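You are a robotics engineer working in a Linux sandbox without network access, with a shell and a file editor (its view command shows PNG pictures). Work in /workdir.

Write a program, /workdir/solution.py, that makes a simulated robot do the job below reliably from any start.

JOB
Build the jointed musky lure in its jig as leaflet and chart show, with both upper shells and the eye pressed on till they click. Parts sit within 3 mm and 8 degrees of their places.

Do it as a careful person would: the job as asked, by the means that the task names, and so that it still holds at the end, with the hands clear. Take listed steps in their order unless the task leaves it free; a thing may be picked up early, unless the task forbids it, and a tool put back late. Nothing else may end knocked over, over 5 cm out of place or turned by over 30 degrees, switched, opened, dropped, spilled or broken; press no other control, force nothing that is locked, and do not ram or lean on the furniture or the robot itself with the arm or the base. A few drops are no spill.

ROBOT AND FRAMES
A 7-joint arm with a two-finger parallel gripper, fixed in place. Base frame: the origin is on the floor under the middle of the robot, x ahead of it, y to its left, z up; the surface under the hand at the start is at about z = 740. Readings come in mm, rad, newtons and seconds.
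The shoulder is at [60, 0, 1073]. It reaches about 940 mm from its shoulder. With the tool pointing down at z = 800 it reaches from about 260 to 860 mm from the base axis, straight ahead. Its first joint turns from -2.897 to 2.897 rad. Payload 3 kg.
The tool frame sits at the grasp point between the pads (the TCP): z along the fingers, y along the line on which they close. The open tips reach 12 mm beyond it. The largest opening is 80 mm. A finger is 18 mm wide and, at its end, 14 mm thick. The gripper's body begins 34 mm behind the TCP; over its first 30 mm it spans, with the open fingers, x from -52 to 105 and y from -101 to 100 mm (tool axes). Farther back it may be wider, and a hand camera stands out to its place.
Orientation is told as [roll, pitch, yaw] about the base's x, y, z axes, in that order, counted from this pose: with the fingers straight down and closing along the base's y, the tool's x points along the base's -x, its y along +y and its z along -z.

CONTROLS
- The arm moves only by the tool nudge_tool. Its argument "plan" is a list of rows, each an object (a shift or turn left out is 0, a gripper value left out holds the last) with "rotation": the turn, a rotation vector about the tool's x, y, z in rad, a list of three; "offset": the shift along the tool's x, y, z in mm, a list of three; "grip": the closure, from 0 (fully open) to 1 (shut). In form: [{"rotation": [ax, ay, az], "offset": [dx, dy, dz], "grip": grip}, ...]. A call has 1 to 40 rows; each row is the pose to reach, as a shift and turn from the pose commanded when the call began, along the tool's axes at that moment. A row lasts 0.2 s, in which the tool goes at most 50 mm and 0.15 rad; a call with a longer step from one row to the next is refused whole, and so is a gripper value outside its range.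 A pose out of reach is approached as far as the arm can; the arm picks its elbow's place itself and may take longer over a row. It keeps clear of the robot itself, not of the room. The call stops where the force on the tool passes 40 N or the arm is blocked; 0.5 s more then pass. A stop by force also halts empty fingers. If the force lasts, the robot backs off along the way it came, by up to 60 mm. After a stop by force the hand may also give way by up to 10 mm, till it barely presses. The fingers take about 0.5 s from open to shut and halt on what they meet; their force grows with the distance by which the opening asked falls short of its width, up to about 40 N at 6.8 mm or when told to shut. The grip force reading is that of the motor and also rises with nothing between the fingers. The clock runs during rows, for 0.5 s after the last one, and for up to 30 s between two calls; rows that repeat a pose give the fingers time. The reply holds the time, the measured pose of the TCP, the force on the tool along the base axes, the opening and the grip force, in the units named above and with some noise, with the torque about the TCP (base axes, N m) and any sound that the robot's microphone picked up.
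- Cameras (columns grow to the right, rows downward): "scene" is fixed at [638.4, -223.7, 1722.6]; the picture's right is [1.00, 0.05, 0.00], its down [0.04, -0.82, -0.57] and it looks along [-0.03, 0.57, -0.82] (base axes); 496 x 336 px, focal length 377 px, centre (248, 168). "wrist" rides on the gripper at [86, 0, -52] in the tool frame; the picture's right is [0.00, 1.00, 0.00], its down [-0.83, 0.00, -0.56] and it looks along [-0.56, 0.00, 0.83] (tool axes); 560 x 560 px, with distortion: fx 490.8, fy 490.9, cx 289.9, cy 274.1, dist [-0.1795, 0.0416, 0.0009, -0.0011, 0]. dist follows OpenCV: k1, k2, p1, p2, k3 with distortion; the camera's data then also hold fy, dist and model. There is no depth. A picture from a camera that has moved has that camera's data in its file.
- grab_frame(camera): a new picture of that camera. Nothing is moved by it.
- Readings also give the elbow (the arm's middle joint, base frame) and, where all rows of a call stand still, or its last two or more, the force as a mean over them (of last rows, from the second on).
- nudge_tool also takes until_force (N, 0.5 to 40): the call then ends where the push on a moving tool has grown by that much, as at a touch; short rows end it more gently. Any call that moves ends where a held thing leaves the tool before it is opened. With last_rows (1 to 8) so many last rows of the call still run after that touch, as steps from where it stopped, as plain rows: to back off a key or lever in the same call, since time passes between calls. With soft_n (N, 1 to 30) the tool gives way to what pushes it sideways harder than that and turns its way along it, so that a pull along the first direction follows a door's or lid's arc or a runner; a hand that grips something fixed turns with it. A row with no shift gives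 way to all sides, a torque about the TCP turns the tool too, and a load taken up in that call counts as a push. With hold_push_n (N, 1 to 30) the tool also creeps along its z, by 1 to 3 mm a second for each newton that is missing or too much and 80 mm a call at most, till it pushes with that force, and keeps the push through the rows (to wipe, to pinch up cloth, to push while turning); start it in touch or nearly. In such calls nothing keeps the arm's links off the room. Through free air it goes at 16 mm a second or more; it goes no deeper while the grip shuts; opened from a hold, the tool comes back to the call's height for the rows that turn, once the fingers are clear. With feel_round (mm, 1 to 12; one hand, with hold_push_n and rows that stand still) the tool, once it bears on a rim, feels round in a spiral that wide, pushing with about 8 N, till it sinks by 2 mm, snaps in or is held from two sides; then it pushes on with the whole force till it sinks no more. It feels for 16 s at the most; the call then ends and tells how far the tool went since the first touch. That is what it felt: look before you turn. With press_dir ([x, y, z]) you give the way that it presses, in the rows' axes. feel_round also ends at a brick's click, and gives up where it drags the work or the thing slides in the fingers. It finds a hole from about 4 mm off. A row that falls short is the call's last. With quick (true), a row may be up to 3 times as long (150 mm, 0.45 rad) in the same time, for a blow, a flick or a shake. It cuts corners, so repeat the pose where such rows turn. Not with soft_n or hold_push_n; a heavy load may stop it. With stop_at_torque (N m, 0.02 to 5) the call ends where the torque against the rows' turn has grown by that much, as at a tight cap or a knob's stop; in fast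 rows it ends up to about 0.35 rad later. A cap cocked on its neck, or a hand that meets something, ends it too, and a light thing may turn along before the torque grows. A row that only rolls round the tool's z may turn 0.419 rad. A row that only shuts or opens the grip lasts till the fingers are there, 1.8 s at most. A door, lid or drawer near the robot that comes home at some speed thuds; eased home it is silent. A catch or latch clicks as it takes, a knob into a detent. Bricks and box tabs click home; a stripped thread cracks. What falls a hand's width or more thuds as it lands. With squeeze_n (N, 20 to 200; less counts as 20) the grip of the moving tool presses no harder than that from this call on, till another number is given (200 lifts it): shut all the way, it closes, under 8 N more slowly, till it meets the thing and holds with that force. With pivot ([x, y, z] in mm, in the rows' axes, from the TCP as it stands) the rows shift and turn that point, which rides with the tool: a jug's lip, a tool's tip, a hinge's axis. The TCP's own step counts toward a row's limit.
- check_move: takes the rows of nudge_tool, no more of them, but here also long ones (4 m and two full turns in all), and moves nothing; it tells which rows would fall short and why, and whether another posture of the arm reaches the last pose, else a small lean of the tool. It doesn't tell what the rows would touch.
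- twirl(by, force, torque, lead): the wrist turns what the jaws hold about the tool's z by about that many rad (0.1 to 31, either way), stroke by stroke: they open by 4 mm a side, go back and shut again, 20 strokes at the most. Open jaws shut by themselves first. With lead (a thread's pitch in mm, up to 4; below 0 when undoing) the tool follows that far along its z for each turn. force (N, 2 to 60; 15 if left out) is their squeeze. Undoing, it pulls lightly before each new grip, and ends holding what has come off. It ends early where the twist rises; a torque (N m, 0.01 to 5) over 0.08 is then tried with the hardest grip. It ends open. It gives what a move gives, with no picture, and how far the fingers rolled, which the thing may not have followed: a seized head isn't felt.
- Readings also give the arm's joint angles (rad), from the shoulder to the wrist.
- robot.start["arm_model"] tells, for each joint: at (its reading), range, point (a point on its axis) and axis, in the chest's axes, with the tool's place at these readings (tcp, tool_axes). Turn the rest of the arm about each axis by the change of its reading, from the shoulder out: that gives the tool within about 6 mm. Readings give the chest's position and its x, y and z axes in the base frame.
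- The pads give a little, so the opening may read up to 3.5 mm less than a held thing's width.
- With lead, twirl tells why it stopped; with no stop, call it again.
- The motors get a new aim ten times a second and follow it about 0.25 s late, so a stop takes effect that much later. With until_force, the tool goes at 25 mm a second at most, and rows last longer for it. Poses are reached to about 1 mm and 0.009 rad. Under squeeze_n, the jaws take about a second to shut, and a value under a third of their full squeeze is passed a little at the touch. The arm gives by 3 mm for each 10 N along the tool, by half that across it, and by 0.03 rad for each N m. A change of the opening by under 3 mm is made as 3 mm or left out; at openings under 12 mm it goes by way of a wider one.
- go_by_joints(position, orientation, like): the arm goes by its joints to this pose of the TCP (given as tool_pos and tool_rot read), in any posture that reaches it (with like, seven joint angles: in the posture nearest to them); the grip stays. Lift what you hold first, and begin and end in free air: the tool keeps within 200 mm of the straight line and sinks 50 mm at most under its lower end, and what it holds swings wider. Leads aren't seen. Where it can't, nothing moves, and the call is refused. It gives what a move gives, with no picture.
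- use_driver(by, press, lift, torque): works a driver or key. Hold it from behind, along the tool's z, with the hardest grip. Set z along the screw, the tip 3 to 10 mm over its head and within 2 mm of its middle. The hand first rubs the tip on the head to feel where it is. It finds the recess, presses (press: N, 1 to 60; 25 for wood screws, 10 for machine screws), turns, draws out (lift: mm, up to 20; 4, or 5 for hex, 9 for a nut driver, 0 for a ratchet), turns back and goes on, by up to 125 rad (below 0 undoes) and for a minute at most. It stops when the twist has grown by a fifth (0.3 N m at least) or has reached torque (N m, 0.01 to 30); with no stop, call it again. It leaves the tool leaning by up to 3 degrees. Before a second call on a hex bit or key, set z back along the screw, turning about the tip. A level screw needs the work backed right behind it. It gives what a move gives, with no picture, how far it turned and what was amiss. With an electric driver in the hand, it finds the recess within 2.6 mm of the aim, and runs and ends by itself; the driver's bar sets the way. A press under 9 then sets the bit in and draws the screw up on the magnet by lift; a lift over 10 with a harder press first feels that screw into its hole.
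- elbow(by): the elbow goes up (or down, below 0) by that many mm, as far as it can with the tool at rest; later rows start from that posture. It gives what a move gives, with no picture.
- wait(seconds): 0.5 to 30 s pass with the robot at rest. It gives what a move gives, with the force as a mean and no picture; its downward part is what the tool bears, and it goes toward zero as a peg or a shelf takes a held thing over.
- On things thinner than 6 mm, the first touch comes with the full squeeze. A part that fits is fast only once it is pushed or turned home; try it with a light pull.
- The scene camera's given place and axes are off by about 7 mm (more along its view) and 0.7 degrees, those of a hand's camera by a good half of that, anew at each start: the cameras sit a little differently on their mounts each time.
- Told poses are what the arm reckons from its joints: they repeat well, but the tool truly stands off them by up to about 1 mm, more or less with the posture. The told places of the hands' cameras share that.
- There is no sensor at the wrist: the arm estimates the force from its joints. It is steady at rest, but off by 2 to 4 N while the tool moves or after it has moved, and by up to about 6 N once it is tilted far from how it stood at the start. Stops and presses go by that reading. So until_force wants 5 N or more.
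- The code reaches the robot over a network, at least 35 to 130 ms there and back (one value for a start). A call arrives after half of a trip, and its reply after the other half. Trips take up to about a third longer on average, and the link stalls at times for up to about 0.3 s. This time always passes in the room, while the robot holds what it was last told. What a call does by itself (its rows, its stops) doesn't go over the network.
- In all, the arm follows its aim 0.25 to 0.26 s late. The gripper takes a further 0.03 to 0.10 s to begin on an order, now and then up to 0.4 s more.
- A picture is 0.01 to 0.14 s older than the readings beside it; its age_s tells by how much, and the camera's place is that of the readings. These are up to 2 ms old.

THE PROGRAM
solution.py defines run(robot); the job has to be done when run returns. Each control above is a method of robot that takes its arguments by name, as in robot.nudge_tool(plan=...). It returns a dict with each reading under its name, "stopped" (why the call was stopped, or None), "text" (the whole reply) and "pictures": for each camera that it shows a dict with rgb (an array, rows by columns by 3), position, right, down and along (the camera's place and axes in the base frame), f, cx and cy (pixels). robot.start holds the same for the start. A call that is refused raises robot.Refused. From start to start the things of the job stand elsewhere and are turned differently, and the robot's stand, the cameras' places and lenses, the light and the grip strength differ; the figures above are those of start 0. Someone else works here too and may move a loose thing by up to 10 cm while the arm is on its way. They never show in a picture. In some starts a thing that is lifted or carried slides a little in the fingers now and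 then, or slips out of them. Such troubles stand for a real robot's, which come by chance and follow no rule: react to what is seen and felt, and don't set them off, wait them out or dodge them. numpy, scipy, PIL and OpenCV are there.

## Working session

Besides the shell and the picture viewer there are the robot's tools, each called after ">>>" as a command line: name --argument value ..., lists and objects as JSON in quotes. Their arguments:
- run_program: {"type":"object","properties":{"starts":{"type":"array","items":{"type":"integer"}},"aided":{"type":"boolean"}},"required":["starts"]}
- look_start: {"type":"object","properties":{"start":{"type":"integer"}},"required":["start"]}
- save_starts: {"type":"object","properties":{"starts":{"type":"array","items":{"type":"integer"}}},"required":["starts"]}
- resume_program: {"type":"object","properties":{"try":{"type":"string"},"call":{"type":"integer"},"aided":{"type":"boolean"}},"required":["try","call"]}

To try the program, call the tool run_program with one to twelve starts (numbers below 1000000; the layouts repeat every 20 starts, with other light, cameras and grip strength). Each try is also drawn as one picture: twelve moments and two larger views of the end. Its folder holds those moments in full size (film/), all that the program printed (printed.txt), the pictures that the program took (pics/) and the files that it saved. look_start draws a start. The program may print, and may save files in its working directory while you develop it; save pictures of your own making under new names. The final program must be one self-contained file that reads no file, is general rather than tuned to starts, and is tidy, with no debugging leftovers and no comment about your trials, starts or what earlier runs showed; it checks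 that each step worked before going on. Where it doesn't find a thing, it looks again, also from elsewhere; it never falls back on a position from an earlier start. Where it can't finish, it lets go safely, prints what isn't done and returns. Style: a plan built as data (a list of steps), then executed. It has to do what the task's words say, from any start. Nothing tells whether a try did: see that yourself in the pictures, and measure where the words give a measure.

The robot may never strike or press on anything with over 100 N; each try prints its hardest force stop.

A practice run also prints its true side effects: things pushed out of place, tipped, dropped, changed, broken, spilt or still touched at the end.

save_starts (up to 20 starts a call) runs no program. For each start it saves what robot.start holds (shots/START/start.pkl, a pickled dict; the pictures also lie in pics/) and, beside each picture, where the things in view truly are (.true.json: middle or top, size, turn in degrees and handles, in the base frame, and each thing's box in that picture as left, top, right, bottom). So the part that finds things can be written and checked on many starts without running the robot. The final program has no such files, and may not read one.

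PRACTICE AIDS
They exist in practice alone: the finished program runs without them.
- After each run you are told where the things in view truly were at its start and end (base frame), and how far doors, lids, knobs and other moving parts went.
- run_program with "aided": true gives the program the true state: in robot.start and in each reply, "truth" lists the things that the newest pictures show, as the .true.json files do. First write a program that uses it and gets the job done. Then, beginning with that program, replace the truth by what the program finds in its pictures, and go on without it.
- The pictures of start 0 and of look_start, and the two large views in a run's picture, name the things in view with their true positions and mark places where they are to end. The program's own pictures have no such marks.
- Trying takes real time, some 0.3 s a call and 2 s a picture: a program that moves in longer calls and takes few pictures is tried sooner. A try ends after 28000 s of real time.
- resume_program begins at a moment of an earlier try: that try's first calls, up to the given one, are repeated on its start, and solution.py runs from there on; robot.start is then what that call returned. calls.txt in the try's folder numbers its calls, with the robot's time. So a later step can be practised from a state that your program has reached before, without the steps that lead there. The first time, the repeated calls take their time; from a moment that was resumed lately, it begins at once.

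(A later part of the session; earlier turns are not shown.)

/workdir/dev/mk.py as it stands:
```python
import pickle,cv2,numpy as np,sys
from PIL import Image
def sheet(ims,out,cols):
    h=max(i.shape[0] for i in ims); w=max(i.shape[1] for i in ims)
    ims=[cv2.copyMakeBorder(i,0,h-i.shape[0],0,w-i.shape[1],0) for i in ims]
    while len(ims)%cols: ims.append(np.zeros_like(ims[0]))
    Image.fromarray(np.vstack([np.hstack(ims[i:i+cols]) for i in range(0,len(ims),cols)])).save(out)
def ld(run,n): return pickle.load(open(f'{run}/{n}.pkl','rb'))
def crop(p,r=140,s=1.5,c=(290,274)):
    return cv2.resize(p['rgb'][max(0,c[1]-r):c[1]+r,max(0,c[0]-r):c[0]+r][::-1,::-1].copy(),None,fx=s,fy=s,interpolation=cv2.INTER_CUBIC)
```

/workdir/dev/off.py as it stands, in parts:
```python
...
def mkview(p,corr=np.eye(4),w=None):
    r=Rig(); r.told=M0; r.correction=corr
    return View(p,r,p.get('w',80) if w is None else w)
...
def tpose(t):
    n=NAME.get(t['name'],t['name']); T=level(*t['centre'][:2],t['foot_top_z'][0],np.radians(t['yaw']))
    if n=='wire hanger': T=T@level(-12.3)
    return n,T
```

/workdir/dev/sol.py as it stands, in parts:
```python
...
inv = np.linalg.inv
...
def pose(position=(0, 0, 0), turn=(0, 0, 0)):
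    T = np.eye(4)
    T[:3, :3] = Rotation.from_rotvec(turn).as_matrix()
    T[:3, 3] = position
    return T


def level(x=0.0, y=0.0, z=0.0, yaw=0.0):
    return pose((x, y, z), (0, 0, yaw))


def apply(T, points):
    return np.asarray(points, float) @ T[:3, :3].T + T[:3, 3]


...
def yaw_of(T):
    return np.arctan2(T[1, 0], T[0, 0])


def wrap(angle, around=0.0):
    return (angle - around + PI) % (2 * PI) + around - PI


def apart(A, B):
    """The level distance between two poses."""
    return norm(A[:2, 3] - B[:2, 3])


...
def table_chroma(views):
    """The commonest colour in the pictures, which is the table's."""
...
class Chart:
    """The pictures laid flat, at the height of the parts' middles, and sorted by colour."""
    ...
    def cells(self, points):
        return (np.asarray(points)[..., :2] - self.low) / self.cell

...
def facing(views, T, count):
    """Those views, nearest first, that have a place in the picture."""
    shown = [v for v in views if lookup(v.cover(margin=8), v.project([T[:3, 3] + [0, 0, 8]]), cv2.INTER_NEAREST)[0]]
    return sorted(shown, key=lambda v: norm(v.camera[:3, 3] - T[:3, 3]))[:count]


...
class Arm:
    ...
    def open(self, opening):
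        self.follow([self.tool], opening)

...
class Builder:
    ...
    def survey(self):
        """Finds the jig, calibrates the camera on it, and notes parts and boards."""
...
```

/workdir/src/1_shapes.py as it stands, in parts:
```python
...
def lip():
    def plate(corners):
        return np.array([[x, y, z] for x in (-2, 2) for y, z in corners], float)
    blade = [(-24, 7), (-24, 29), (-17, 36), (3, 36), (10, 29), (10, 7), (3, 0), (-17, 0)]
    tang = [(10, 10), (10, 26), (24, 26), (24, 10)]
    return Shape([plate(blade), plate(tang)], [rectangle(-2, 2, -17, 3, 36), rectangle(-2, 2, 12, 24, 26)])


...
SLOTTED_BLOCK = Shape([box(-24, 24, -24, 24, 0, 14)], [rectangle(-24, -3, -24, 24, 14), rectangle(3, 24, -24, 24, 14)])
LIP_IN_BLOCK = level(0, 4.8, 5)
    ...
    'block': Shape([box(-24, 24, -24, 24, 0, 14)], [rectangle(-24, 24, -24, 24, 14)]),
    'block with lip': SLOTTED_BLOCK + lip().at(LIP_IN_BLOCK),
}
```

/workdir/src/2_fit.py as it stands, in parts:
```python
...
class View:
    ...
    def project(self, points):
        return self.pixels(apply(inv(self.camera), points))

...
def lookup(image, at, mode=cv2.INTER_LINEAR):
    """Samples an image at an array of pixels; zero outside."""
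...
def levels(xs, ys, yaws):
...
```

```bash
cd /workdir && cat src/4_arm.py src/5_room.py src/6_job.py
```

```text
# ---------------------------------------------------------------- the arm

FINGERS_DOWN = np.diag([-1.0, 1.0, -1.0])
TIP = 12.0                        # how far the fingertips reach beyond the TCP
WRIST_MIDDLE, WRIST_SPAN = 0.72, 2.55   # the hand's yaw, less its bearing, that the last joint allows
STRETCH_LIMIT = 714.0             # from the shoulder to the wrist


class Trouble(Exception):
    """A move or a check went wrong, and the step has to be taken up again."""


def tool_pose(position, yaw, pitch=0.0, roll=0.0):
    """The camera looks along `yaw`; a positive pitch lifts the camera's side of the hand."""
    T = pose(position)
    T[:3, :3] = Rotation.from_euler('xyz', [roll, pitch, yaw]).as_matrix() @ FINGERS_DOWN
    return T


def coordinates(T):
    """Bearing, radius, height, roll, pitch and wrist turn: moves are even in these."""
    roll, pitch, yaw = Rotation.from_matrix(T[:3, :3] @ FINGERS_DOWN).as_euler('xyz')
    azimuth = bearing(T[:3, 3])
    return np.array([azimuth, norm(T[:2, 3] - SHOULDER[:2]), T[2, 3], roll, pitch, wrap(yaw - azimuth, WRIST_MIDDLE)])


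def from_coordinates(c):
    return tool_pose(polar(*c[:3]), c[0] + c[5], c[4], c[3])


def stretch(T):
    to_flange = T[:3, 3] - 207 * T[:3, 2] - SHOULDER
    along = to_flange @ T[:3, 2]
    return np.hypot(along, norm(to_flange - along * T[:3, 2]) - 88)


def strain(T):
    """The cost of a tool pose near the arm's limits; infinite beyond them."""
    if stretch(T) > STRETCH_LIMIT or norm(T[:2, 3]) < 290:
        return np.inf
    twist = abs(coordinates(T)[5] - WRIST_MIDDLE)
    return np.inf if twist > WRIST_SPAN else max(0, stretch(T) - 700) / 10 + 0.2 * twist + max(0, twist - 2.1)


def between(A, B, share):
    turn = Rotation.from_matrix(B[:3, :3] @ A[:3, :3].T).as_rotvec()
    T = pose(turn=share * turn) @ A
    T[:3, 3] = A[:3, 3] + share * (B[:3, 3] - A[:3, 3])
    return T


def angle_between(A, B):
    return Rotation.from_matrix(B[:3, :3] @ A[:3, :3].T).magnitude()


class Arm:
    def __init__(self, robot):
        self.robot, self.rig = robot, Rig()
        self.bias = np.zeros(3)
        self.pairs = []
        self.take(robot.start)
        self.rig.told = inv(self.tool) @ told_camera(robot.start['pictures']['wrist'])

    def take(self, reply):
        roll, pitch, yaw = reply['tool_rot']
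        self.reply, self.opening = reply, reply['gripper_width']
        self.tool = tool_pose(reply['tool_pos'] + self.bias, yaw, pitch, roll)

    def snap(self):
        view = View(self.robot.grab_frame(camera='wrist')['pictures']['wrist'], self.rig, self.opening)
        self.pairs.append((pose(-self.bias) @ self.tool, view.told))
        self.tool = view.tool
        return view

    def learn_mount(self):
        """Sorts the gap between the tool's readings and the camera's into mount and bias."""
        readings, cameras = (np.array(a) for a in zip(*self.pairs))
        rows = np.concatenate([readings[:, :3, :3], np.tile(np.eye(3), (len(readings), 1, 1))], 2).reshape(-1, 6)
        gaps = (cameras - readings)[:, :3, 3].ravel()
        x = np.linalg.lstsq(np.vstack([rows, 0.2 * np.eye(6)[3:]]), np.r_[gaps, 0, 0, 0], rcond=None)[0]
        self.rig.told = pose(x[:3], Rotation.from_matrix((inv(readings) @ cameras)[:, :3, :3]).mean().as_rotvec())
        self.bias = x[3:]

    def follow(self, poses, opening=None, **options):
        """Runs through the poses, one a row; False if something stopped the tool."""
        for start in range(0, len(poses), 40):
            plan = [{'offset': T[:3, 3].tolist(), 'rotation': Rotation.from_matrix(T[:3, :3]).as_rotvec().tolist()}
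                    for T in inv(self.tool) @ np.array(poses[start:start + 40])]
            if opening is not None:
                plan[0]['grip'] = float(np.clip(1 - opening / 80, 0, 1))
            self.take(self.robot.nudge_tool(plan=plan, **options))
            dbg_move(self, poses[min(start + 39, len(poses) - 1)])  #dbg
            if self.reply['stopped']:
                return False
        return True

    def line(self, goal, step=20.0, **options):
        """A straight move at `step` mm a row."""
        count = int(np.ceil(max(norm(goal[:3, 3] - self.tool[:3, 3]) / step, angle_between(self.tool, goal) / 0.08, 1)))
        return self.follow([between(self.tool, goal, (i + 1) / count) for i in range(count)], **options)

    def route(self, way, step, opening=None):
        """Goes through a list of coordinates at an even pace, starting and ending gently."""
        way = np.array(way)
        change = np.diff(way, axis=0)
        length = norm(np.c_[change[:, 0] * np.maximum(way[1:, 1], way[:-1, 1]), change[:, 1:3]], axis=1)
        turn = norm(np.c_[change[:, 3:5], change[:, 0] + change[:, 5]], axis=1)
        run = np.r_[0, np.cumsum(np.maximum(length / step, turn / min(0.13, step / 220)) + 1e-6)]
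        pace = np.r_[0.3, 0.7, np.ones(max(0, int(np.ceil(run[-1] - 1.85)))), 0.6, 0.25]
        at = np.cumsum(pace) / pace.sum() * run[-1]
        return self.follow([from_coordinates(c) for c in np.array([np.interp(at, run, a) for a in way.T]).T], opening)

    def open(self, opening):
        self.follow([self.tool], opening)

    def heard_click(self):
        return any(word in str(self.reply.get('heard', '')) for word in ('snap', 'click'))


# ---------------------------------------------------------------- room for the hand, and grasps

def surface(shape, spacing=2.5):
    """Points on the top of each body of a shape, its edge included."""
    points = []
    for body in shape.bodies:
        hull = cv2.convexHull(body[:, :2].astype(np.float32))
        low, high = body[:, :2].min(0), body[:, :2].max(0)
        grid = np.stack(np.meshgrid(*(np.arange(a, b, 2 * spacing) for a, b in zip(low, high))), -1).reshape(-1, 2)
        inner = [p for p in grid if cv2.pointPolygonTest(hull, tuple(p), False) > 0]
        flat = np.vstack([dotted(np.vstack([hull[:, 0], hull[:1, 0]]), spacing)] + inner)
        points.append(np.c_[flat, np.full(len(flat), body[:, 2].max())])
    return np.vstack(points)


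def dotted(line, spacing):
    run = np.r_[0, np.cumsum(norm(np.diff(line, axis=0), axis=1))]
    at = np.linspace(0, run[-1], int(run[-1] / spacing) + 2)
    return np.array([np.interp(at, run, a) for a in line.T]).T


SURFACES = {name: surface(shape) for name, shape in SHAPES.items()}
WIRES = {'wire hanger': np.vstack([dotted(l, 2) for l in HANGER_WIRE.lines]) + [0, 0, 1],
         'joint link': np.vstack([dotted(l, 2) for l in wire(-12, 12).lines]) + [0, 0, 1],
         'barrel': np.vstack([circle(r, 9) for r in (12, 19, 26, 31)])}
NO_POINTS = np.zeros((0, 3))


def solid(things):
    return np.vstack([NO_POINTS] + [apply(t.pose, np.vstack([SURFACES[t.name], WIRES.get(t.name, NO_POINTS)]))
                                    for t in things])


def find_walls(chart, views, things):
    """Points on what stands behind the parts: leaflet and chart, which lean back, and the cans."""
    far = norm(chart.grid - SHOULDER[:2], axis=-1) > 600
    standing = (chart.seen & ~chart.table & far & ~chart.shade(things, views, 8)).astype(np.uint8)
    standing = cv2.morphologyEx(cv2.morphologyEx(standing, cv2.MORPH_CLOSE, disc(2)), cv2.MORPH_OPEN, disc(16))
    depth = cv2.distanceTransform(standing, cv2.DIST_L2, 5)[::4, ::4] * chart.cell
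    points = [NO_POINTS]
    for height in range(10, 260, 30):
        face = chart.grid[::4, ::4][(depth > 0.3 * height) & (depth < 0.3 * height + 8)]
        points.append(np.c_[face, np.full(len(face), TABLE + height)])
    return np.vstack(points)


def clearance(T, opening, points):
    """The room beside the fingers and the hand's body, among the points that they don't pass over."""
    x, y, z = apply(inv(T), points).T
    fingers = np.maximum(abs(x) - 9, abs(y) - opening / 2 - 14 - np.clip(-4 - z, 0, 32))
    body = np.minimum(np.maximum(abs(x) - 52, abs(y) - 101), np.maximum(abs(x - 55) - 55, abs(y) - 55))
    return min(fingers[z < TIP + 0.3].min(initial=99), body[z < -30].min(initial=99))


HAND_CORNERS = np.array([[-52, 0, -34], [110, 0, -34], [0, 101, -34], [0, -101, -34]], float)


@dataclass
class Grasp:
    tool: np.ndarray      # the tool's pose in the part's frame
    width: float
    opening: float
    cost: float = 0.0
    direct: bool = True   # whether the part can go straight to its place in this grasp


def make_grasp(name, spot, tip, yaw, pitch):
    """The middle of the fingertips' edge at `tip` above a spot of the part; None if they don't fit."""
    T = tool_pose((*spot, tip), yaw, pitch) @ pose((0, 0, -TIP))
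    top = SURFACES[name]
    x, y, z = apply(inv(T), np.vstack([top, top * [1, 1, 0] + [0, 0, tip]])).T
    pinched = y[(abs(x) < 9) & (z < TIP + 4)]
    width = np.ptp(pinched)
    if width > 70:
        return None
    T = T @ pose((0, (pinched.min() + pinched.max()) / 2, 0))
    opening = min(80.0, width + (22 if width > 30 else 16))
    wires = apply(inv(T), WIRES.get(name, NO_POINTS))
    if name != 'barrel' and clearance(np.eye(4), opening, wires[abs(wires[:, 1]) > 3.5] - [0, 0, 1.2]) < 1:
        return None
    return Grasp(T, width, opening, 6 * abs(pitch))


def tilted_tip(tip, pitch):
    """The height for the middle of the fingertips' edge that leaves its low corner at `tip`."""
    return tip + 9 * abs(np.sin(pitch))


ALL_ROUND = np.radians(np.arange(0, 360, 15))
ALONG, ACROSS = [0.0, PI], [PI / 2, -PI / 2]
ROUND_PARTS = ('rattle chamber', 'small slug', 'large slug', 'glass eye')

# Where a part is taken to be set in: the spot, the fingertips' height and the hand's yaws on it.
HOLDS = {
    'lower tail shell': ((8, 0), 4.0, ALONG),
    'lower head shell': ((-12, 0), 4.0, ALONG),
    'upper tail shell': ((8, 0), 2.5, ALONG),
    'upper head shell': ((-10, 0), 2.5, ALONG),
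    'joint link': ((0, 0), 10.2, ACROSS),
    'wire hanger': ((0, 0), 10.6, ALL_ROUND),
    'rattle chamber': ((0, 0), 10.0, ALL_ROUND),
    'small slug': ((0, 0), 10.0, ALL_ROUND),
    'large slug': ((0, 0), 10.0, ALL_ROUND),
    'glass eye': ((0, 0), 3.0, ALL_ROUND),
    'diving lip': ((0, -7), 24.0, ACROSS),
}


def direct_grasps(name):
    spot, tip, yaws = HOLDS[name]
    pitches = np.radians([0, 5, -5, 10, -10] + ([15, -15, 22, -22] if name == 'diving lip' else []))
    for yaw in yaws:
        for pitch in pitches:
            grasp = make_grasp(name, spot, tilted_tip(tip - 0.5 * bool(pitch), pitch), yaw, pitch)
            if grasp:
                # The camera has to see the hanger's ring and the lip's blade.
                away = {'wire hanger': 2 * max(0, np.cos(yaw) - 0.3), 'diving lip': 2 * (yaw < 0)}
                grasp.cost += away.get(name, 0)
                yield grasp


def fetching_grasps(name):
    """Grasps that only serve to bring a part to where it can be taken well."""
    if 'shell' in name:
        spots = [(x, 0) for x in (np.arange(-60, 70, 15) if 'head' in name else np.arange(-42, 43, 12))]
    else:
        spots = [(-19, 0), (19, 0)] if name == 'joint link' else [(0, 0)]
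    for spot in spots:
        for yaw in ALL_ROUND:
            askew = np.arcsin(abs(np.sin(yaw))) if 'shell' in name else 0
            for pitch in np.radians([0, 10, -10, 15, -15, 20, 25, 30, 35, 40]) if askew < 1.1 else []:
                tips = [tilted_tip(2.0, pitch)] + ([10.8 + abs(pitch)] if name in WIRES else [])
                for tip in tips:
                    grasp = make_grasp(name, spot, tip, yaw, pitch)
                    if grasp:
                        grasp.cost += 6 * askew + abs(spot[0]) / 25 + (tip > 10)
                        grasp.direct = False
                        yield grasp


def cost_of(T, opening, points):
    """How badly a tool pose suits the arm and fits among the points; infinite if it doesn't."""
    cost = strain(T)
    if cost == np.inf or apply(T, HAND_CORNERS)[:, 2].min() < TABLE + 6:
        return np.inf
    room = clearance(T, opening, points)
    return np.inf if room < 1 else cost + max(0, 8 - room) ** 2 / 10


def near(points, T, radius=190):
    return points[norm(points[:, :2] - T[:2, 3], axis=1) < radius]


# ---------------------------------------------------------------- the job

@dataclass
class Step:
    part: str
    holder: str           # what the part goes into or onto
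    seat: np.ndarray      # the part's pose on the holder
    entry: float          # how far above its seat the part first meets the holder
    click: bool = False


def pocket(pockets, index, yaw=0.0):
    return level(*pockets[index][:2], SEAM - POCKET_DEPTH, yaw)


PLAN = [
    Step('lower tail shell', 'jig', level(-93), 14),
    Step('lower head shell', 'jig', level(58), 14),
    Step('joint link', 'lower head shell', pocket(HEAD_POCKETS, 0) @ level(-19), POCKET_DEPTH),
    Step('rattle chamber', 'lower head shell', pocket(HEAD_POCKETS, 1), POCKET_DEPTH),
    Step('small slug', 'lower tail shell', pocket(TAIL_POCKETS, 2), POCKET_DEPTH),
    Step('large slug', 'lower head shell', pocket(HEAD_POCKETS, 2), POCKET_DEPTH),
    Step('wire hanger', 'lower tail shell', pocket(TAIL_POCKETS, 0, PI), POCKET_DEPTH),
    Step('wire hanger', 'lower tail shell', pocket(TAIL_POCKETS, 1, -PI / 2), POCKET_DEPTH),
    Step('wire hanger', 'lower head shell', pocket(HEAD_POCKETS, 3, -PI / 2), POCKET_DEPTH),
    Step('wire hanger', 'lower head shell', pocket(HEAD_POCKETS, 4), POCKET_DEPTH),
    Step('diving lip', 'lower head shell', level(46.5, -33), 12),
    Step('upper tail shell', 'lower tail shell', level(z=SEAM), 8, click=True),
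    Step('upper head shell', 'lower head shell', level(z=SEAM), 8, click=True),
    Step('glass eye', 'upper head shell', level(*EYE_SEAT), 4, click=True),
]

SEATED = {'joint link': link(POCKET_DEPTH), 'wire hanger': hanger(POCKET_DEPTH),
          'rattle chamber': cylinder(8.5, POCKET_DEPTH), 'small slug': cylinder(7.5, POCKET_DEPTH),
          'large slug': cylinder(10, POCKET_DEPTH)}


class Builder:
    def __init__(self, robot):
        self.arm = Arm(robot)
        scene = robot.start['pictures']['scene']
        eye, along = np.array(scene['position']), np.array(scene['along'])
        self.middle = bearing(eye + along * (TABLE - eye[2]) / along[2])
        self.colour = None
        self.built = []          # the jig and what has been set in
        self.loose = []          # what lies on the table
        self.walls = NO_POINTS
        self.held = None         # the part in the hand, with its pose in the tool frame

    # ---- moving

    def obstacles(self, without=None):
        return np.vstack([solid([t for t in self.built + self.loose if t is not without]), self.walls])

    def travel(self, goal, opening=None):
        """Goes to a pose, as low as what lies on the way allows, and round the boards."""
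        start, end = coordinates(self.arm.tool), coordinates(goal)
        wide = max(self.arm.opening, opening or 0)
        for radius in (np.inf, 760, 700, 640, 580, 500):
            inner = [np.r_[c[0], min(c[1], radius), c[2:]] for c in (start, end)]
            way = np.vstack([np.linspace(start, inner[0], 6), np.linspace(*inner, 40), np.linspace(inner[1], end, 6)])
            way[:, 2] = np.maximum(way[:, 2], self.cruising_heights(way, wide))
            poses = [from_coordinates(c) for c in way]
            if all(stretch(T) < STRETCH_LIMIT + 2 and clearance(T, wide, near(self.walls, T, 230)) > 0 for T in poses):
                break
        if not self.arm.route([start, *way, end], 26 if self.held else 42, opening):
            raise Trouble('the move was stopped')
        if norm(self.arm.tool[:3, 3] - goal[:3, 3]) > 12 or angle_between(self.arm.tool, goal) > 0.06:
            self.arm.take(self.arm.robot.go_by_joints(
                position=(raised(goal, 60)[:3, 3] - self.arm.bias).tolist(),
                orientation=[end[3], end[4], wrap(end[0] + end[5])], like=[end[0], 0.3, 0, 2, 0, 0.8, -end[5]]))
            self.arm.line(goal)

    def cruising_heights(self, way, opening):
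        """For each point of a way, the height at which fingers and load pass over everything."""
        carried = [box(-9, 9, -opening / 2 - 14, opening / 2 + 14, 0, TIP)] + (self.held.bodies() if self.held else [])
        carried = np.vstack(carried)
        points = solid(self.built + self.loose)
        places = np.array([polar(*c[:3])[:2] for c in way])
        reach = norm(carried[:, :2], axis=1).max() + 12
        distance = norm(places[:, None] - points[None, :, :2], axis=2)
        tops = (points[:, 2] - 0.8 * np.maximum(distance - reach, 0)).max(1, initial=TABLE + 18)
        hang = [-(carried @ from_coordinates(c)[2, :3]).min() for c in way]
        return tops + hang + 10

    def overview(self, point, height=275):
        """A picture of a place from above, with the fingers out of the way."""
        azimuth, radius = bearing(point), norm(point[:2] - SHOULDER[:2])
        pitch = 0.3
        T = tool_pose(polar(azimuth, np.clip(radius - 25 - 0.3 * height, 330, 680), TABLE + height - 65), azimuth, pitch)
        self.travel(T, 80)
        return self.arm.snap()

    def sweep(self, half_angle, count, radius=430):
        views = []
        azimuths = self.middle + np.linspace(-half_angle, half_angle, count)
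        for azimuth in azimuths[::-1] if bearing(self.arm.tool[:3, 3]) > self.middle else azimuths:
            self.travel(tool_pose(polar(azimuth, radius, TABLE + 275), azimuth), 80)
            views.append(self.arm.snap())
        return views

    # ---- learning the table

    def survey(self):
        """Finds the jig, calibrates the camera on it, and notes parts and boards."""
        for half_angle, count, radius in ((0.9, 7, 430), (1.4, 9, 520)):
            views = self.sweep(half_angle, count, radius)
            self.colour = table_chroma(views)
            jig = find_jig(Chart(views, self.colour), views)
            if jig:
                break
        else:
            raise Trouble('the jig is not to be seen')
        self.built = [jig]
        self.calibrate(jig, facing(views, jig.pose, 3))
        chart = self.take_stock(views)
        self.walls = find_walls(chart, views, self.built + self.loose)

    def calibrate(self, jig, far_views):
        """Fits the camera's mounting error and the jig's pose to pictures from all four sides."""
        rig, views = self.arm.rig, []
        for turn in (-PI / 2, 0, PI / 2, PI):
            yaw = bearing(jig.pose[:3, 3]) + turn
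            aim = apply(jig.pose, [0, -10, 0]) + 30 * np.array([np.cos(yaw), np.sin(yaw), 0])
            self.travel(tool_pose(aim, yaw, 0.1) @ pose(-apply(rig.told, [0, 0, 225])), 80)
            views.append(self.arm.snap())
        self.arm.learn_mount()
        views += far_views
        spread = np.array([15, 15, 0.03, 3, 3, 3, 0.01, 0.01, 0.01])

        def to_camera(x, view):
            return inv(view.camera @ pose(x[3:6], x[6:])) @ jig.pose @ level(x[0], x[1], 0, x[2])

        def accept(x):
            rig.correction, jig.pose = rig.correction @ pose(x[3:6], x[6:]), jig.pose @ level(x[0], x[1], 0, x[2])

        marks = rectangle(-80, 80, -66, 46, 0)
        seen = [v.project(apply(track([v], jig.shape, jig.pose, 24, 0.05)[0], marks)) for v in views]
        accept(least_squares(lambda x: np.r_[np.ravel([v.pixels(apply(to_camera(x, v), marks)) - s
                                                       for v, s in zip(views, seen)]) / 3, x / spread],
                             np.zeros(9), x_scale=spread, loss='soft_l1').x)
        x, jig.quality, _ = fit(views, [v.cover() for v in views], jig.shape, to_camera, spread, (12, 8, 5, 3, 2, 1.5))
        accept(x)
        dbg('calibrated', jig.quality, jig.pose[:2, 3], np.degrees(yaw_of(jig.pose)), rig.correction[:3, 3], np.degrees(Rotation.from_matrix(rig.correction[:3, :3]).as_rotvec()), rig.told[:3, 3], self.arm.bias)  #dbg

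    def take_stock(self, views):
        """Replaces what is known of the table, as far as the views show it."""
        chart = Chart(views, self.colour)
        shown = cv2.erode(chart.seen.astype(np.uint8), disc(4))
        kept = [t for t in self.loose if lookup(shown, chart.cells(solid([t])), cv2.INTER_NEAREST).mean() < 0.95]
        big = find_big(chart, views, self.built)
        kept = [t for t in kept if t.name not in [b.name for b in big]]
        found = big + find_small(chart, views, self.built + big + [t for t in kept if 'shell' in t.name or 'block' in t.name])
        self.loose = found + [t for t in kept if all(apart(t.pose, f.pose) > 10 for f in found)]
        dbg('stock', [(t.name, t.pose[:2, 3].round(), round(t.quality, 2)) for t in found])  #dbg
        return chart
```

```bash
cd /workdir && cat dev/dbg.py dev/exp2.py dev/off.py dev/t5.py dev/exp1.py; ls runs runs/010_start3 runs/010_start3/pics shots | head -100; cat runs/010_start3/log.txt | tail -8
```

```text
# ---- development only
import pickle, time
np.set_printoptions(suppress=True, precision=2, linewidth=250)
LOG = [None]; REC = []; CLOCK = [0, 0]
def dbg(*a):
    a = [round(x, 2) if isinstance(x, (float, np.floating)) else x for x in a]
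    print(f'[{len(REC)} {CLOCK[0]:.0f}s]', *a, file=LOG[0], flush=True)
STD = ('clock','tool_pos','tool_rot','ft_force','moment','gripper_width','grip_force','joint angles','elbow','chest position','chest axes','stops so far','mean force')
def dbg_move(arm, goal):
    L = arm.reply; CLOCK[0] = L['clock']
    extra = [l[:150] for l in L['text'].split('\n') if l.split(':')[0] not in STD and not l.startswith(('joints allow', 'truth'))]
    dbg('    mv', arm.tool[:3, 3].round(1), 'err', (arm.tool - goal)[:3, 3].round(1), 'F', L['ft_force'], 'w', L['gripper_width'], 'q', L['joint angles'][2], L['joint angles'][6], *extra)
class Recorder:
    def __init__(s, r): s.r = r; s.start = r.start; s.Refused = r.Refused; s.f = open('rec.pkl', 'wb'); s.save('start', {}, r.start)
    def save(s, n, k, L):
        L = dict(L)
        if 'pictures' in L: L['pictures'] = {c: {a: b for a, b in p.items() if a != 'rgb'} for c, p in L['pictures'].items()}
        pickle.dump((n, k, L), s.f); s.f.flush()
    def __getattr__(s, n):
        def call(**k):
            L = getattr(s.r, n)(**k); REC.append(1); s.save(n, k, L); return L
        return call
_run = globals().get('run')
def run(robot):
    LOG[0] = open('log.txt', 'w')
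    globals().get('dev_run', _run)(Recorder(robot))
def dev_run(robot):
    b=Builder(robot); b.survey()
"""offline helpers"""
import sys,pickle,json,glob,os,time; sys.path.insert(0,'/workdir/dev')
os.system('cd /workdir; cat src/[0-9]*.py > dev/sol.py')
from sol import *
from mk import sheet, ld
np.set_printoptions(suppress=True,precision=2,linewidth=200)
def told(p):
    A=np.array([p['right'],p['down'],p['along']],float).T
    u,_,vt=np.linalg.svd(A); T=np.eye(4); T[:3,:3]=u@vt; T[:3,3]=p['position']; return T
M0=np.eye(4); M0[:3,:3]=np.array([[0,1,0],[-.827,0,-.5622],[-.5622,0,.827]]).T; M0[:3,3]=[86.6,0,-52.3]
x15=pickle.load(open('/workdir/dev/cal15.pkl','rb')); C15=pose(x15[6:9],x15[9:12])
def mkview(p,corr=np.eye(4),w=None):
    r=Rig(); r.told=M0; r.correction=corr
    return View(p,r,p.get('w',80) if w is None else w)
def draw(v,items,s=2,pad=25,mask=None,crop=True,gap=3):
    im=cv2.resize(np.clip(v.image*1.25,0,255).astype(np.uint8),None,fx=s,fy=s,interpolation=cv2.INTER_CUBIC); al=[]
    mask=v.cover() if mask is None else mask
    for sh,T in items:
        P,_=v.outline(sh,inv(v.camera)@T,mask,gap); px=v.project(apply(T,P)); al.append(px)
        for p in ((px+.5)*s-.5).round().astype(int): cv2.circle(im,tuple(map(int,p)),0 if s<3 else 1,(0,255,255),-1)
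    al=np.vstack(al) if al else []
    if crop and len(al):
        lo=(np.clip(al.min(0)-pad,0,559)*s).astype(int); hi=(np.clip(al.max(0)+pad,0,559)*s).astype(int); im=im[lo[1]:hi[1],lo[0]:hi[0]]
    return im[::-1,::-1].copy()
NAME={'small ballast slug':'small slug','large ballast slug':'large slug','slotted block':'block'}
def tpose(t):
    n=NAME.get(t['name'],t['name']); T=level(*t['centre'][:2],t['foot_top_z'][0],np.radians(t['yaw']))
    if n=='wire hanger': T=T@level(-12.3)
    return n,T
from off import *
for s in map(int,sys.argv[1:]):
    r=f'runs/006_start{s}'
    vs=[mkview(ld(r,f'scan{k}')) for k in range(7)]
    t0=time.time(); c=Chart(vs,table_chroma(vs)); j=find_jig(c,vs); t1=time.time(); big=find_big(c,vs,[j]); t2=time.time(); sm=find_small(c,vs,[j]+big)
    print(f'--- {s} jig q{j.quality:.2f} {np.degrees(yaw_of(j.pose)):.0f} times {t1-t0:.1f} {t2-t1:.1f} {time.time()-t2:.1f}')
    T=[]
    for t in ld(r,'truth'):
        n,P=tpose(t)
        if n=='wire hanger': T.append(('barrel',P))
        elif n=='joint link': T+=[('barrel',P@level(d)) for d in(19,-19)]
        elif n=='block': T.append(('block with lip',P))
        elif n in SHAPES and n!='diving lip': T.append((n,P))
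    used=set(); out=[]
    for th in big+sm:
        k=min(range(len(T)),key=lambda k:apart(T[k][1],th.pose)); d=apart(T[k][1],th.pose); dy=np.degrees(wrap(yaw_of(th.pose)-yaw_of(T[k][1]))) if th in big else 0
        bad=d>8 or T[k][0]!=th.name or abs(dy)>4
        if d<8: used.add(k)
        out.append(f"{th.name.replace(' shell','')[:7]} {th.quality:.2f}/{d:.0f}"+(f' !!({T[k][0]},{dy:.0f},{th.pose[:2,3].round()})' if bad else ''))
    print('; '.join(out)); print('MISSING',[(T[k][0],T[k][1][:2,3]) for k in range(len(T)) if k not in used]) if len(used)<len(T) else 0
def Hm(p,R): 
    T=np.eye(4); T[:3,:3]=R; T[:3,3]=p; return T
def flat(x,y,z,yaw): return Hm([x,y,z],Rz(yaw))
def run(robot):
    a=Arm(robot); log=open('log.txt','w')
    import builtins; P0=builtins.print; builtins.print=lambda *x,**k: P0(*x,**{'file':log,**k})
    def say(tag):
        L=a.last
        print(tag,'t',L['clock'],'stop',(L['stopped'] or '')[:40],'pos',L['tool_pos'],'err',(np.array(L['tool_pos'])-a.p).round(1),'F',L['ft_force'],'w',L['gripper_width'],L['grip_force'],[l for l in L['text'].split('\n') if l.split(':')[0] not in('clock','tool_pos','tool_rot','ft_force','moment','gripper_width','grip_force','joint angles','elbow','chest position','chest axes','stops so far') and not l.startswith(('joints allow','stopped'))],[k for k in L if k not in robot.start]); log.flush()
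    def snap(n):
        L=robot.grab_frame(camera='wrist'); p=dict(L['pictures']['wrist']); p['truth']=L.get('truth'); p['tool_pos']=a.last['tool_pos']; p['tool_rot']=a.last['tool_rot']; p['cmd']=(a.p,a.R); p['w']=a.last['gripper_width']
        pickle.dump(p,open(f'{n}.pkl','wb')); return p
    a.go([([400,330,1000],down(.8))])
    T=list({(t['name'],tuple(t['centre'])):t for t in robot.start['truth']+robot.grab_frame(camera='scene')['truth']+[dict(name='wire hanger',centre=[402.,750.,748.],yaw=25.,foot_top_z=[740,756])]}.values())
    JY=-.7831
    J=flat(520,419.7,752,JY)@flat(0,10,0,0); H=J@flat(58,0,0,0); TL=J@flat(-93,0,0,0)
    def get(n,k=0): return [t for t in T if t['name']==n][k]
    rad=np.radians; pi=np.pi
    steps=[('lower tail shell',0,TL,(8,0),4,62,0),('lower head shell',0,H,(-8,0),17-2.5,76,0),
      ('joint link',0,J@flat(-35,0,9,0),(0,0),10,66,90),
      ('rattle chamber',0,H@flat(-45,5,9,0),(0,0),10,36,None),('small ballast slug',0,TL@flat(14,-3,9,0),(0,0),10,36,None),('large ballast slug',0,H@flat(-14,-7,9,0),(0,0),10,36,None),
      ('wire hanger',0,TL@flat(-36,0,9,pi)@flat(12.3,0,0,0),(-12.3,0),10,30,0),('wire hanger',1,TL@flat(-11,-5,9,-pi/2)@flat(12.3,0,0,0),(-12.3,0),10,30,90),
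      ('wire hanger',2,H@flat(16,-11,9,-pi/2)@flat(12.3,0,0,0),(-12.3,0),10,30,90),('wire hanger',3,H@flat(70,0,9,0)@flat(12.3,0,0,0),(-12.3,0),10,30,0),
      ('diving lip',0,H@flat(46.5,-33,0,0),(0,-7),24,30,90),
      ('upper tail shell',0,TL@flat(0,0,18,0),(8,0),2,62,0),('upper head shell',0,H@flat(0,0,18,0),(-8,0),2,76,0),
      ('glass eye',0,H@flat(56.5,4,18+17,0),(0,0),3,36,None)]
    steps[1]=('lower head shell',0,H,(-24,0),4,76,0)
    for i,(n,k,G,(gx,gyy),tip,op,ax) in enumerate(steps):
        t=get(n,k)
        for rep in range(3):
            py=rad(t['yaw']); P=flat(*t['centre'][:2],t['foot_top_z'][0],py)
            gy=np.arctan2(G[1,0],G[0,0])
            az=np.arctan2(P[1,3],P[0,3]-60)
            if ax is None: yp=az; yq=JY+np.pi
            else:
                best=None
                for yq in (gy+rad(ax)+np.pi,gy+rad(ax)):
                    yq=(yq-1.4+np.pi)%(2*np.pi)+1.4-np.pi
                    yp=(yq+py-gy-az-.7+np.pi)%(2*np.pi)+az+.7-np.pi
                    c=max(abs(yp-az-.7),abs(yq-.8-.7))
                    if best is None or c<best[0]: best=(c,yp,yq)
                _,yp,yq=best
            pp=(P@[gx,gyy,tip+12,1])[:3]; pq=(G@[gx,gyy,tip+12,1])[:3]; Rp,Rq=down(yp),down(yq)
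            print('==',n,np.degrees([yp,yq]))
            a.go([(np.r_[a.p[:2],880],a.R),(np.r_[pp[:2],880],Rp),(pp+[0,0,55],Rp)],grip=1-op/80); say('above'); L=snap(f's{i}_look')
            c=[u for u in L['truth'] if u['name']==n] or [u for u in robot.grab_frame(camera='scene')['truth'] if u['name']==n] or [t]
            u=min(c,key=lambda u:np.hypot(*(np.array(u['centre'])-t['centre'])[:2]))
            if u['centre']==t['centre']: break
            t=u; print('moved',u)
        a.go([(pp+[0,0,15],Rp)]); a.go([(pp,Rp)],step=5,until_force=10); say('down'); snap(f's{i}_open')
        a.go([(a.p,Rp)],grip=1); say('shut'); snap(f's{i}_shut')
        a.go([(pp+[0,0,30],Rp)],step=15); say('lift'); snap(f's{i}_lift')
        a.go([(np.r_[pp[:2],870],Rp),(np.r_[pq[:2],870],Rq),(pq+[0,0,32],Rq)],step=30); say('hover'); snap(f's{i}_hover')
        a.go([(pq+[0,0,14],Rq)],step=5,until_force=10); say('near'); snap(f's{i}_near')
        a.go([(pq-[0,0,3],Rq)],step=2,until_force=8); say(f'in {a.last["tool_pos"][2]-pq[2]:.1f}'); snap(f's{i}_in')
        w=a.last['gripper_width']
        a.go([(a.p,a.R)],grip=max(0,1-(w+12)/80)); say('open')
        a.go([(a.p+[0,0,45],a.R)]); say('up'); p=snap(f's{i}_done'); print(n,[(t['centre'],t['yaw'],t['tilt'],t['foot_top_z']) for t in p['truth'] if t['name']==n],(G[:3,3]).round(1))
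        if i>=11:
            top=(G@[gx,0,11 if i==13 else 18,1])[:3]+[0,0,12]
            a.go([(top+[0,0,20],Rq)],grip=1); a.go([(top-[0,0,3],Rq)],step=3,until_force=6); say(f'touch {a.last["tool_pos"][2]-top[2]:.1f}')
            for j in range(14):
                a.go([(a.p-[0,0,1.2],Rq)]); say(f'press {a.last["tool_pos"][2]-top[2]:.1f}')
                if a.last['stopped'] or 'click' in a.last['text']: break
            a.go([(a.p+[0,0,45],a.R)]); p=snap(f's{i}_pressed'); print(n,[(t['centre'],t['yaw'],t['tilt'],t['foot_top_z']) for t in p['truth'] if t['name']==n],(G[:3,3]).round(1))
    builtins.print=P0
runs:
002_start0
003_start15
004_start15
005_start15
006_start0
006_start1
006_start2
006_start3
006_start4
006_start5
006_start6
006_start7
006_start8
006_start9
007_start15
008_start15
009_start15
010_start12
010_start16
010_start17
010_start3

runs/010_start3:
calls.txt
film
film.png
log.txt
pics
printed.txt
rec.pkl
solution.py

runs/010_start3/pics:
000_scene.json
000_scene.png
000_wrist.json
000_wrist.png
002_wrist.json
002_wrist.png
004_wrist.json
004_wrist.png
007_wrist.json
007_wrist.png
009_wrist.json
009_wrist.png
011_wrist.json
011_wrist.png
014_wrist.json
014_wrist.png
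016_wrist.json
016_wrist.png
019_wrist.json
019_wrist.png
021_wrist.json
021_wrist.png
024_wrist.json
024_wrist.png
026_wrist.json
026_wrist.png

shots:
0
1
10
11
12
13
14
15
16
17
18
19
2
3
4
5
6
7
8
9
[11 11s]     mv [ 173.   413.1 1014.7] err [-0.5 -1.7 -0.3] F [1.8, -0.3, -1.2] w 80.1 q 0.56 -0.16
[13 13s]     mv [  44.4  429.  1015.8] err [-1.4 -0.8  0.8] F [1.9, 0.4, 0.1] w 80.1 q 0.68 -0.22
[15 19s]     mv [516.3 405.8 888. ] err [-1.  -2.2 -2.1] F [0.6, 0.4, -1.8] w 80.1 q 0.26 1.54
[17 23s]     mv [519.5 416.  889.9] err [ 0.2  0.5 -0.2] F [0.7, -1.2, -1.2] w 80.1 q 0.46 0.19
[19 26s]     mv [511.7 417.2 890.4] err [ 0.  -0.3  0.3] F [1.8, -0.2, -1.6] w 80.1 q 0.7 -1.15
[21 30s]     mv [509.2 408.2 889.8] err [-0.5 -1.7 -0.3] F [0.2, -0.9, -0.7] w 80.1 q 0.99 -2.61
[22 30s] calibrated 0.86 [526.35 429.62] -44.97 [  0.81   7.82 -10.  ] [-0.15 -0.08  0.32] [ 88.04  -0.02 -51.33] [-0.1   0.63 -0.19]
[22 30s] stock [('lower head shell', array([306., 427.]), 0.85), ('upper head shell', array([829., 261.]), 0.76), ('lower tail shell', array([230., 652.]), 0.85), ('upper tail shell', array([725., 177.]), 0.89), ('block with lip', array([717., 430.]), 0.68), ('barrel', array([1144.,    3.]), 0.25), ('glass eye', array([503., 308.]), 0.95), ('rattle chamber', array([629., 462.]), 0.87), ('barrel', array([575., 501.]), 0.86), ('barrel', array([324., 633.]), 0.8), ('barrel', array([337., 749.]), 0.82), ('barrel', array([290., 778.]), 0.66), ('barrel', array([358., 813.]), 0.72), ('barrel', array([306., 812.]), 0.75), ('small slug', array([607., 138.]), 0.76), ('large slug', array([424., 289.]), 0.67), ('small slug', array([394., 554.]), 0.48)]
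```

View /workdir/start0/pics/000_scene.png

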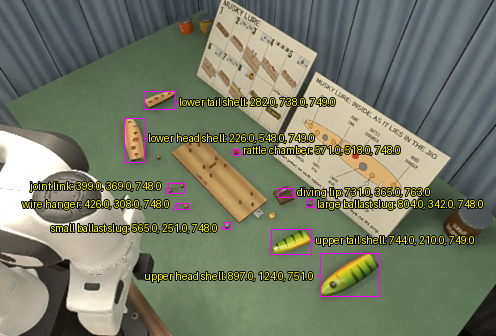

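```bash
cd /workdir && cat >> dev/off.py <<'EOF'

def load_rec(run):
    """list of (name, kwargs, reply) with rgb put back"""
    out=[]; f=open(f'{run}/rec.pkl','rb')
    while True:
        try: out.append(pickle.load(f))
        except (EOFError,pickle.UnpicklingError): break
    pics=sorted(glob.glob(f'{run}/pics/*_wrist.png')); k=0
    for n,kw,L in out:
        if 'wrist' in (L.get('pictures') or {}):
            if k<len(pics): L['pictures']['wrist']['path']=pics[k]
            k+=1
    return out
def rgb(p):
    if 'rgb' not in p: p['rgb']=cv2.imread(p['path'])[...,::-1].copy()
    return p
class Replay:
    """plays back a recorded run, as long as the calls are the same"""
    class Refused(Exception): pass
    def __init__(s,run):
        s.rec=load_rec(run); s.i=0; s.start=s.rec[0][2]; rgb(s.start['pictures']['wrist'])
    def __getattr__(s,n):
        def call(**k):
            s.i+=1; m,_,L=s.rec[s.i]; assert m==n,(s.i,m,n)
            if 'wrist' in (L.get('pictures') or {}) and n=='grab_frame': rgb(L['pictures']['wrist'])
            return L
        return call
import sol as _sol
_sol.dbg=lambda *a: None; _sol.dbg_move=lambda *a: None
EOF
cat > dev/t8.py <<'EOF'
from off import *
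for s in sys.argv[1:]:
    r=Replay(f'runs/010_start{s}'); print([(n,list(L.get('pictures',{}))) for n,k,L in r.rec[:4]], len(glob.glob(f'runs/010_start{s}/pics/*wrist.png')))
    t0=time.time(); b=Builder(r); b.survey(); print('cpu',time.time()-t0)
    T={}
    for n,k,L in r.rec:
        for t in L.get('truth') or []: T[(t['name'],tuple(np.round(t['centre'],-1)))]=t
    TT=[]
    for t in T.values():
        n,P=tpose(t)
        if n=='joint link': TT+=[('barrel',P@level(d)) for d in(19,-19)]
        else: TT.append((n,P))
    print(s,'corr',b.arm.rig.correction[:3,3])
    for th in b.built+b.loose:
        P=th.pose@level(0,-10) if th.name=='jig' else th.pose
        n,Q=min(TT,key=lambda t:apart(t[1],P)); print(f'  {th.name:18} {th.quality:.2f} {n:18}',(P-Q)[:3,3].round(1),round(np.degrees(wrap(yaw_of(P)-yaw_of(Q))),1))
EOF
python3 dev/t8.py 3 12 16 17
```

```text
[('start', ['scene', 'wrist']), ('nudge_tool', []), ('grab_frame', ['wrist']), ('nudge_tool', [])] 12
cpu 5.862151622772217
3 corr [  0.81   7.82 -10.  ]
  jig                0.86 wire hanger        [-55.4 -76.4  12. ] -86.0
  lower head shell   0.85 lower head shell   [0.3 1.3 0. ] 0.3
  upper head shell   0.76 upper head shell   [-0.1  1.7 -0. ] 0.4
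  lower tail shell   0.85 lower tail shell   [-0.5  1.9  0. ] 0.1
  upper tail shell   0.89 upper tail shell   [-0.4  1.4 -0. ] 0.1
  block with lip     0.68 block              [ 0.3  1.4 -0. ] 0.4
  barrel             0.25 upper head shell   [ 315.2 -256.2    0. ] 56.0
  glass eye          0.95 glass eye          [-0.7  1.8  0. ] -158.0
  rattle chamber     0.87 rattle chamber     [-0.   2.1  0. ] 27.0
  barrel             0.86 wire hanger        [0.4 2.  0. ] -41.0
  barrel             0.80 wire hanger        [ 0.5  2.  -0. ] 42.0
  barrel             0.82 wire hanger        [ 0.8  2.1 -0. ] 70.0
  barrel             0.66 barrel             [-0.5  0.9  0. ] 116.0
  barrel             0.72 wire hanger        [0.3 2.7 0. ] -75.0
  barrel             0.75 barrel             [-1.3  0.8  0. ] 116.0
  small slug         0.76 small slug         [-0.1  1.2  0. ] -3.0
  large slug         0.67 large slug         [-0.2  1.3 -0. ] 20.0
  small slug         0.48 wire hanger        [ 70.2 -77.5  -0. ] 42.0
[('start', ['scene', 'wrist']), ('nudge_tool', []), ('grab_frame', ['wrist']), ('nudge_tool', [])] 12
cpu 5.617523431777954
12 corr [-4.18  1.98 10.57]
  jig                0.81 rattle chamber     [-59.8 -85.8  12. ] -163.0
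  lower head shell   0.82 lower head shell   [-0.7  1.6  0. ] -0.3
  upper head shell   0.88 upper head shell   [1.1 0.4 0. ] -0.3
  upper tail shell   0.95 upper tail shell   [0.3 0.4 0. ] 0.1
  lower tail shell   0.90 lower tail shell   [0.8 2.2 0. ] 0.1
  block with lip     0.80 block              [ 1.2  1.2 -0. ] -0.2
  glass eye          0.90 glass eye          [0.7 0.5 0. ] 147.0
  rattle chamber     0.84 rattle chamber     [1.1 1.5 0. ] -118.0
  barrel             0.85 wire hanger        [-0.3  0.8 -0. ] 18.0
  barrel             0.84 barrel             [ 1.2  1.2 -0. ] -154.0
  barrel             0.86 barrel             [0.9 1.  0. ] -154.0
  barrel             0.79 wire hanger        [0.5 1.  0. ] -91.0
  barrel             0.83 wire hanger        [0.1 1.5 0. ] 10.0
  barrel             0.85 wire hanger        [0.1 1.4 0. ] -18.0
  small slug         0.27 upper head shell   [ 225.1 -303.4   -0. ] -178.0
  small slug         0.45 block              [-65.9 -56.   -0. ] 68.0
  small slug         0.86 small slug         [1.6 0.8 0. ] -46.0
  large slug         0.77 large slug         [ 0.3  1.4 -0. ] -123.0
  small slug         0.39 wire hanger        [ 18.  -10.5  -0. ] 10.0
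[('start', ['scene', 'wrist']), ('nudge_tool', []), ('grab_frame', ['wrist']), ('nudge_tool', [])] 12
cpu 5.346266984939575
16 corr [ 0.28 -0.23  1.64]
  jig                0.78 barrel             [-44.8 -80.6  12. ] 170.9
  lower head shell   0.86 lower head shell   [1.1 0.8 0. ] 0.2
  upper head shell   0.85 upper head shell   [ 0.9 -0.6  0. ] -0.4
  lower tail shell   0.78 lower tail shell   [1.5 2.2 0. ] 0.0
  upper tail shell   0.73 upper tail shell   [ 3.  -0.6 -0. ] 0.1
  block with lip     0.78 block              [ 1.5  0.1 -0. ] 0.2
  glass eye          0.90 glass eye          [ 1.8 -0.7  0. ] -160.0
  rattle chamber     0.83 rattle chamber     [ 2.5 -0.6  0. ] 6.0
  barrel             0.80 barrel             [ 2.1 -0.3  0. ] -144.0
  barrel             0.80 barrel             [ 2.6 -0.4  0. ] -144.0
  barrel             0.77 wire hanger        [2.6 0.5 0. ] 115.0
  barrel             0.76 wire hanger        [1.9 0.7 0. ] 105.0
  barrel             0.83 wire hanger        [2.8 0.5 0. ] 148.0
  barrel             0.80 wire hanger        [2.9 0.9 0. ] 176.0
  small slug         0.83 small slug         [ 2.3 -0.8  0. ] 10.0
  large slug         0.83 large slug         [ 2.1 -0.   0. ] -116.0
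  small slug         0.45 wire hanger        [-7.8 -8.8  0. ] 148.0
  large slug         0.37 wire hanger        [-22.3 -11.7  -0. ] 176.0
[('start', ['scene', 'wrist']), ('nudge_tool', []), ('grab_frame', ['wrist']), ('nudge_tool', [])] 12
cpu 5.1936376094818115
17 corr [-1.24  3.38  2.83]
  jig                0.82 small slug         [ 32.9 110.   12. ] -40.9
  lower head shell   0.92 lower head shell   [-0.  1.  0.] 0.2
  upper head shell   0.93 upper head shell   [0.4 1.3 0. ] 0.3
  lower tail shell   0.89 lower tail shell   [0.4 1.1 0. ] 0.3
  upper tail shell   0.85 upper tail shell   [ 1.2 -1.3  0. ] -0.6
  block with lip     0.71 block              [ 0.3 -0.1 -0. ] 0.2
  glass eye          0.77 glass eye          [-0.3  0.8  0. ] -143.0
  barrel             0.63 barrel             [ 0.1 -0.4 -0. ] -92.0
  barrel             0.58 barrel             [ 0.5 -0.7 -0. ] -92.0
  barrel             0.76 wire hanger        [0.5 0.3 0. ] 59.0
  rattle chamber     0.86 rattle chamber     [0.5 1.2 0. ] -123.0
  barrel             0.92 wire hanger        [-0.4  0.2  0. ] 12.0
  barrel             0.81 wire hanger        [-1.3  0.3  0. ] -116.0
  barrel             0.84 wire hanger        [-0.7 -0.5  0. ] -134.0
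  small slug         0.73 small slug         [0.5 0.8 0. ] 4.0
  large slug         0.65 large slug         [-0.8  0.1  0. ] 122.0
  small slug         0.45 lower tail shell   [-25.  -95.3   0. ] 74.0
```

```bash
cd /workdir && cat dev/mk.py && python3 - <<'EOF'
import re
p='src/1_shapes.py'; s=open(p).read()
s=s.replace("'block with lip': SLOTTED_BLOCK + lip().at(LIP_IN_BLOCK),","'block with lip': SLOTTED_BLOCK.at(inv(LIP_IN_BLOCK)) + lip(),")
open(p,'w').write(s)
EOF
cat > dev/t9.py <<'EOF'
from off import *
ims=[]
for s in range(10):
    r=f'runs/006_start{s}'
    vs=[mkview(ld(r,f'scan{k}')) for k in range(7)]
    t=[t for t in ld(r,'truth') if 'block' in t['name']][0]; n,P=tpose(t)
    c=Chart(vs,table_chroma(vs))
    at=c.cells(apply(P,levels(np.linspace(-16,16,7),np.linspace(-16,16,7),[0])[:,:3,3]))
    print(s,t['centre'],t['yaw'],np.median(lookup(c.red,at)).round(2),np.median(lookup(c.blue,at)).round(2),[ (u['centre'],u['yaw']) for u in ld(r,'truth') if 'lip' in u['name']])
    for v in facing(vs,P,2)[:2]:
        x,y=v.project([P[:3,3]+[0,0,15]])[0].astype(int); im=np.pad(v.image,((70,70),(70,70),(0,0)))[y:y+140,x:x+140]
        ims.append(cv2.resize(np.clip(im*1.3,0,255).astype(np.uint8),None,fx=1.5,fy=1.5)[::-1,::-1])
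while len(ims)%5: ims.append(ims[0]*0)
cv2.imwrite('dev/a.png',np.vstack([np.hstack(ims[i:i+5]) for i in range(0,len(ims),5)])[...,::-1])
EOF
rm -f dev/a.png; python3 dev/t9.py
```

```text
import pickle,cv2,numpy as np,sys
from PIL import Image
def sheet(ims,out,cols):
    h=max(i.shape[0] for i in ims); w=max(i.shape[1] for i in ims)
    ims=[cv2.copyMakeBorder(i,0,h-i.shape[0],0,w-i.shape[1],0) for i in ims]
    while len(ims)%cols: ims.append(np.zeros_like(ims[0]))
    Image.fromarray(np.vstack([np.hstack(ims[i:i+cols]) for i in range(0,len(ims),cols)])).save(out)
def ld(run,n): return pickle.load(open(f'{run}/{n}.pkl','rb'))
def crop(p,r=140,s=1.5,c=(290,274)):
    return cv2.resize(p['rgb'][max(0,c[1]-r):c[1]+r,max(0,c[0]-r):c[0]+r][::-1,::-1].copy(),None,fx=s,fy=s,interpolation=cv2.INTER_CUBIC)
0 [727.0, 363.0, 747.0] -62.0 0.51 -0.2 [([731.0, 365.0, 763.0], -62.0)]
1 [606.0, 525.0, 747.0] -77.0 0.5 -0.2 [([610.0, 526.0, 763.0], -77.0)]Traceback (most recent call last):
  File "/workdir/dev/t9.py", line 6, in <module>
    t=[t for t in ld(r,'truth') if 'block' in t['name']][0]; n,P=tpose(t)
      ~~~~~~~~~~~~~~~~~~~~~~~~~~~~~~~~~~~~~~~~~~~~~~~~~~^^^
IndexError: list index out of range
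```

View /workdir/dev/a.png

```text
The path /workdir/dev/a.png does not exist. Please provide a valid path.
```

```bash
cd /workdir && ls shots/2 shots/2/pics; python3 - <<'EOF'
import pickle,json,glob
for s in range(10):
    T=pickle.load(open(f'runs/006_start{s}/truth.pkl','rb')); print(s,len(T),[(t['name'],t['centre']) for t in T if 'block' in t['name'] or 'lip' in t['name']])
print(T[0])
for s in range(20):
    n=set()
    for f in glob.glob(f'shots/{s}/pics/*.true.json'):
        J=json.load(open(f)); J=J if isinstance(J,list) else J.get('things',J)
        n|={(t['name'],tuple(t.get('centre',()))) for t in J}
    print(s,len(n),end='; ')
EOF
```

```text
shots/2:
pics
start.pkl

shots/2/pics:
000_scene.json
000_scene.png
000_scene.true.json
000_wrist.json
000_wrist.png
000_wrist.true.json
0 15 [('diving lip', [731.0, 365.0, 763.0]), ('slotted block', [727.0, 363.0, 747.0])]
1 15 [('diving lip', [610.0, 526.0, 763.0]), ('slotted block', [606.0, 525.0, 747.0])]
2 14 [('diving lip', [691.0, 512.0, 763.0])]
3 15 [('diving lip', [719.0, 433.0, 763.0]), ('slotted block', [717.0, 429.0, 747.0])]
4 14 [('diving lip', [718.0, 456.0, 763.0])]
5 15 [('diving lip', [624.0, 468.0, 763.0]), ('slotted block', [621.0, 464.0, 747.0])]
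6 15 [('diving lip', [659.0, 466.0, 763.0]), ('slotted block', [654.0, 465.0, 747.0])]
7 15 [('diving lip', [589.0, 572.0, 763.0]), ('slotted block', [585.0, 570.0, 747.0])]
8 15 [('diving lip', [712.0, 376.0, 763.0]), ('slotted block', [708.0, 372.0, 747.0])]
9 15 [('diving lip', [644.0, 422.0, 763.0]), ('slotted block', [643.0, 417.0, 747.0])]
{'name': 'lower head shell', 'centre': [207.0, 690.0, 749.0], 'size': [180.0, 54.0, 18.0], 'yaw': -53.0, 'tilt': 0, 'foot_top_z': [740.0, 758.0]}
0 11; 1 12; 2 14; 3 11; 4 14; 5 10; 6 14; 7 11; 8 12; 9 12; 10 14; 11 15; 12 12; 13 12; 14 14; 15 13; 16 13; 17 15; 18 11; 19 14; 
```

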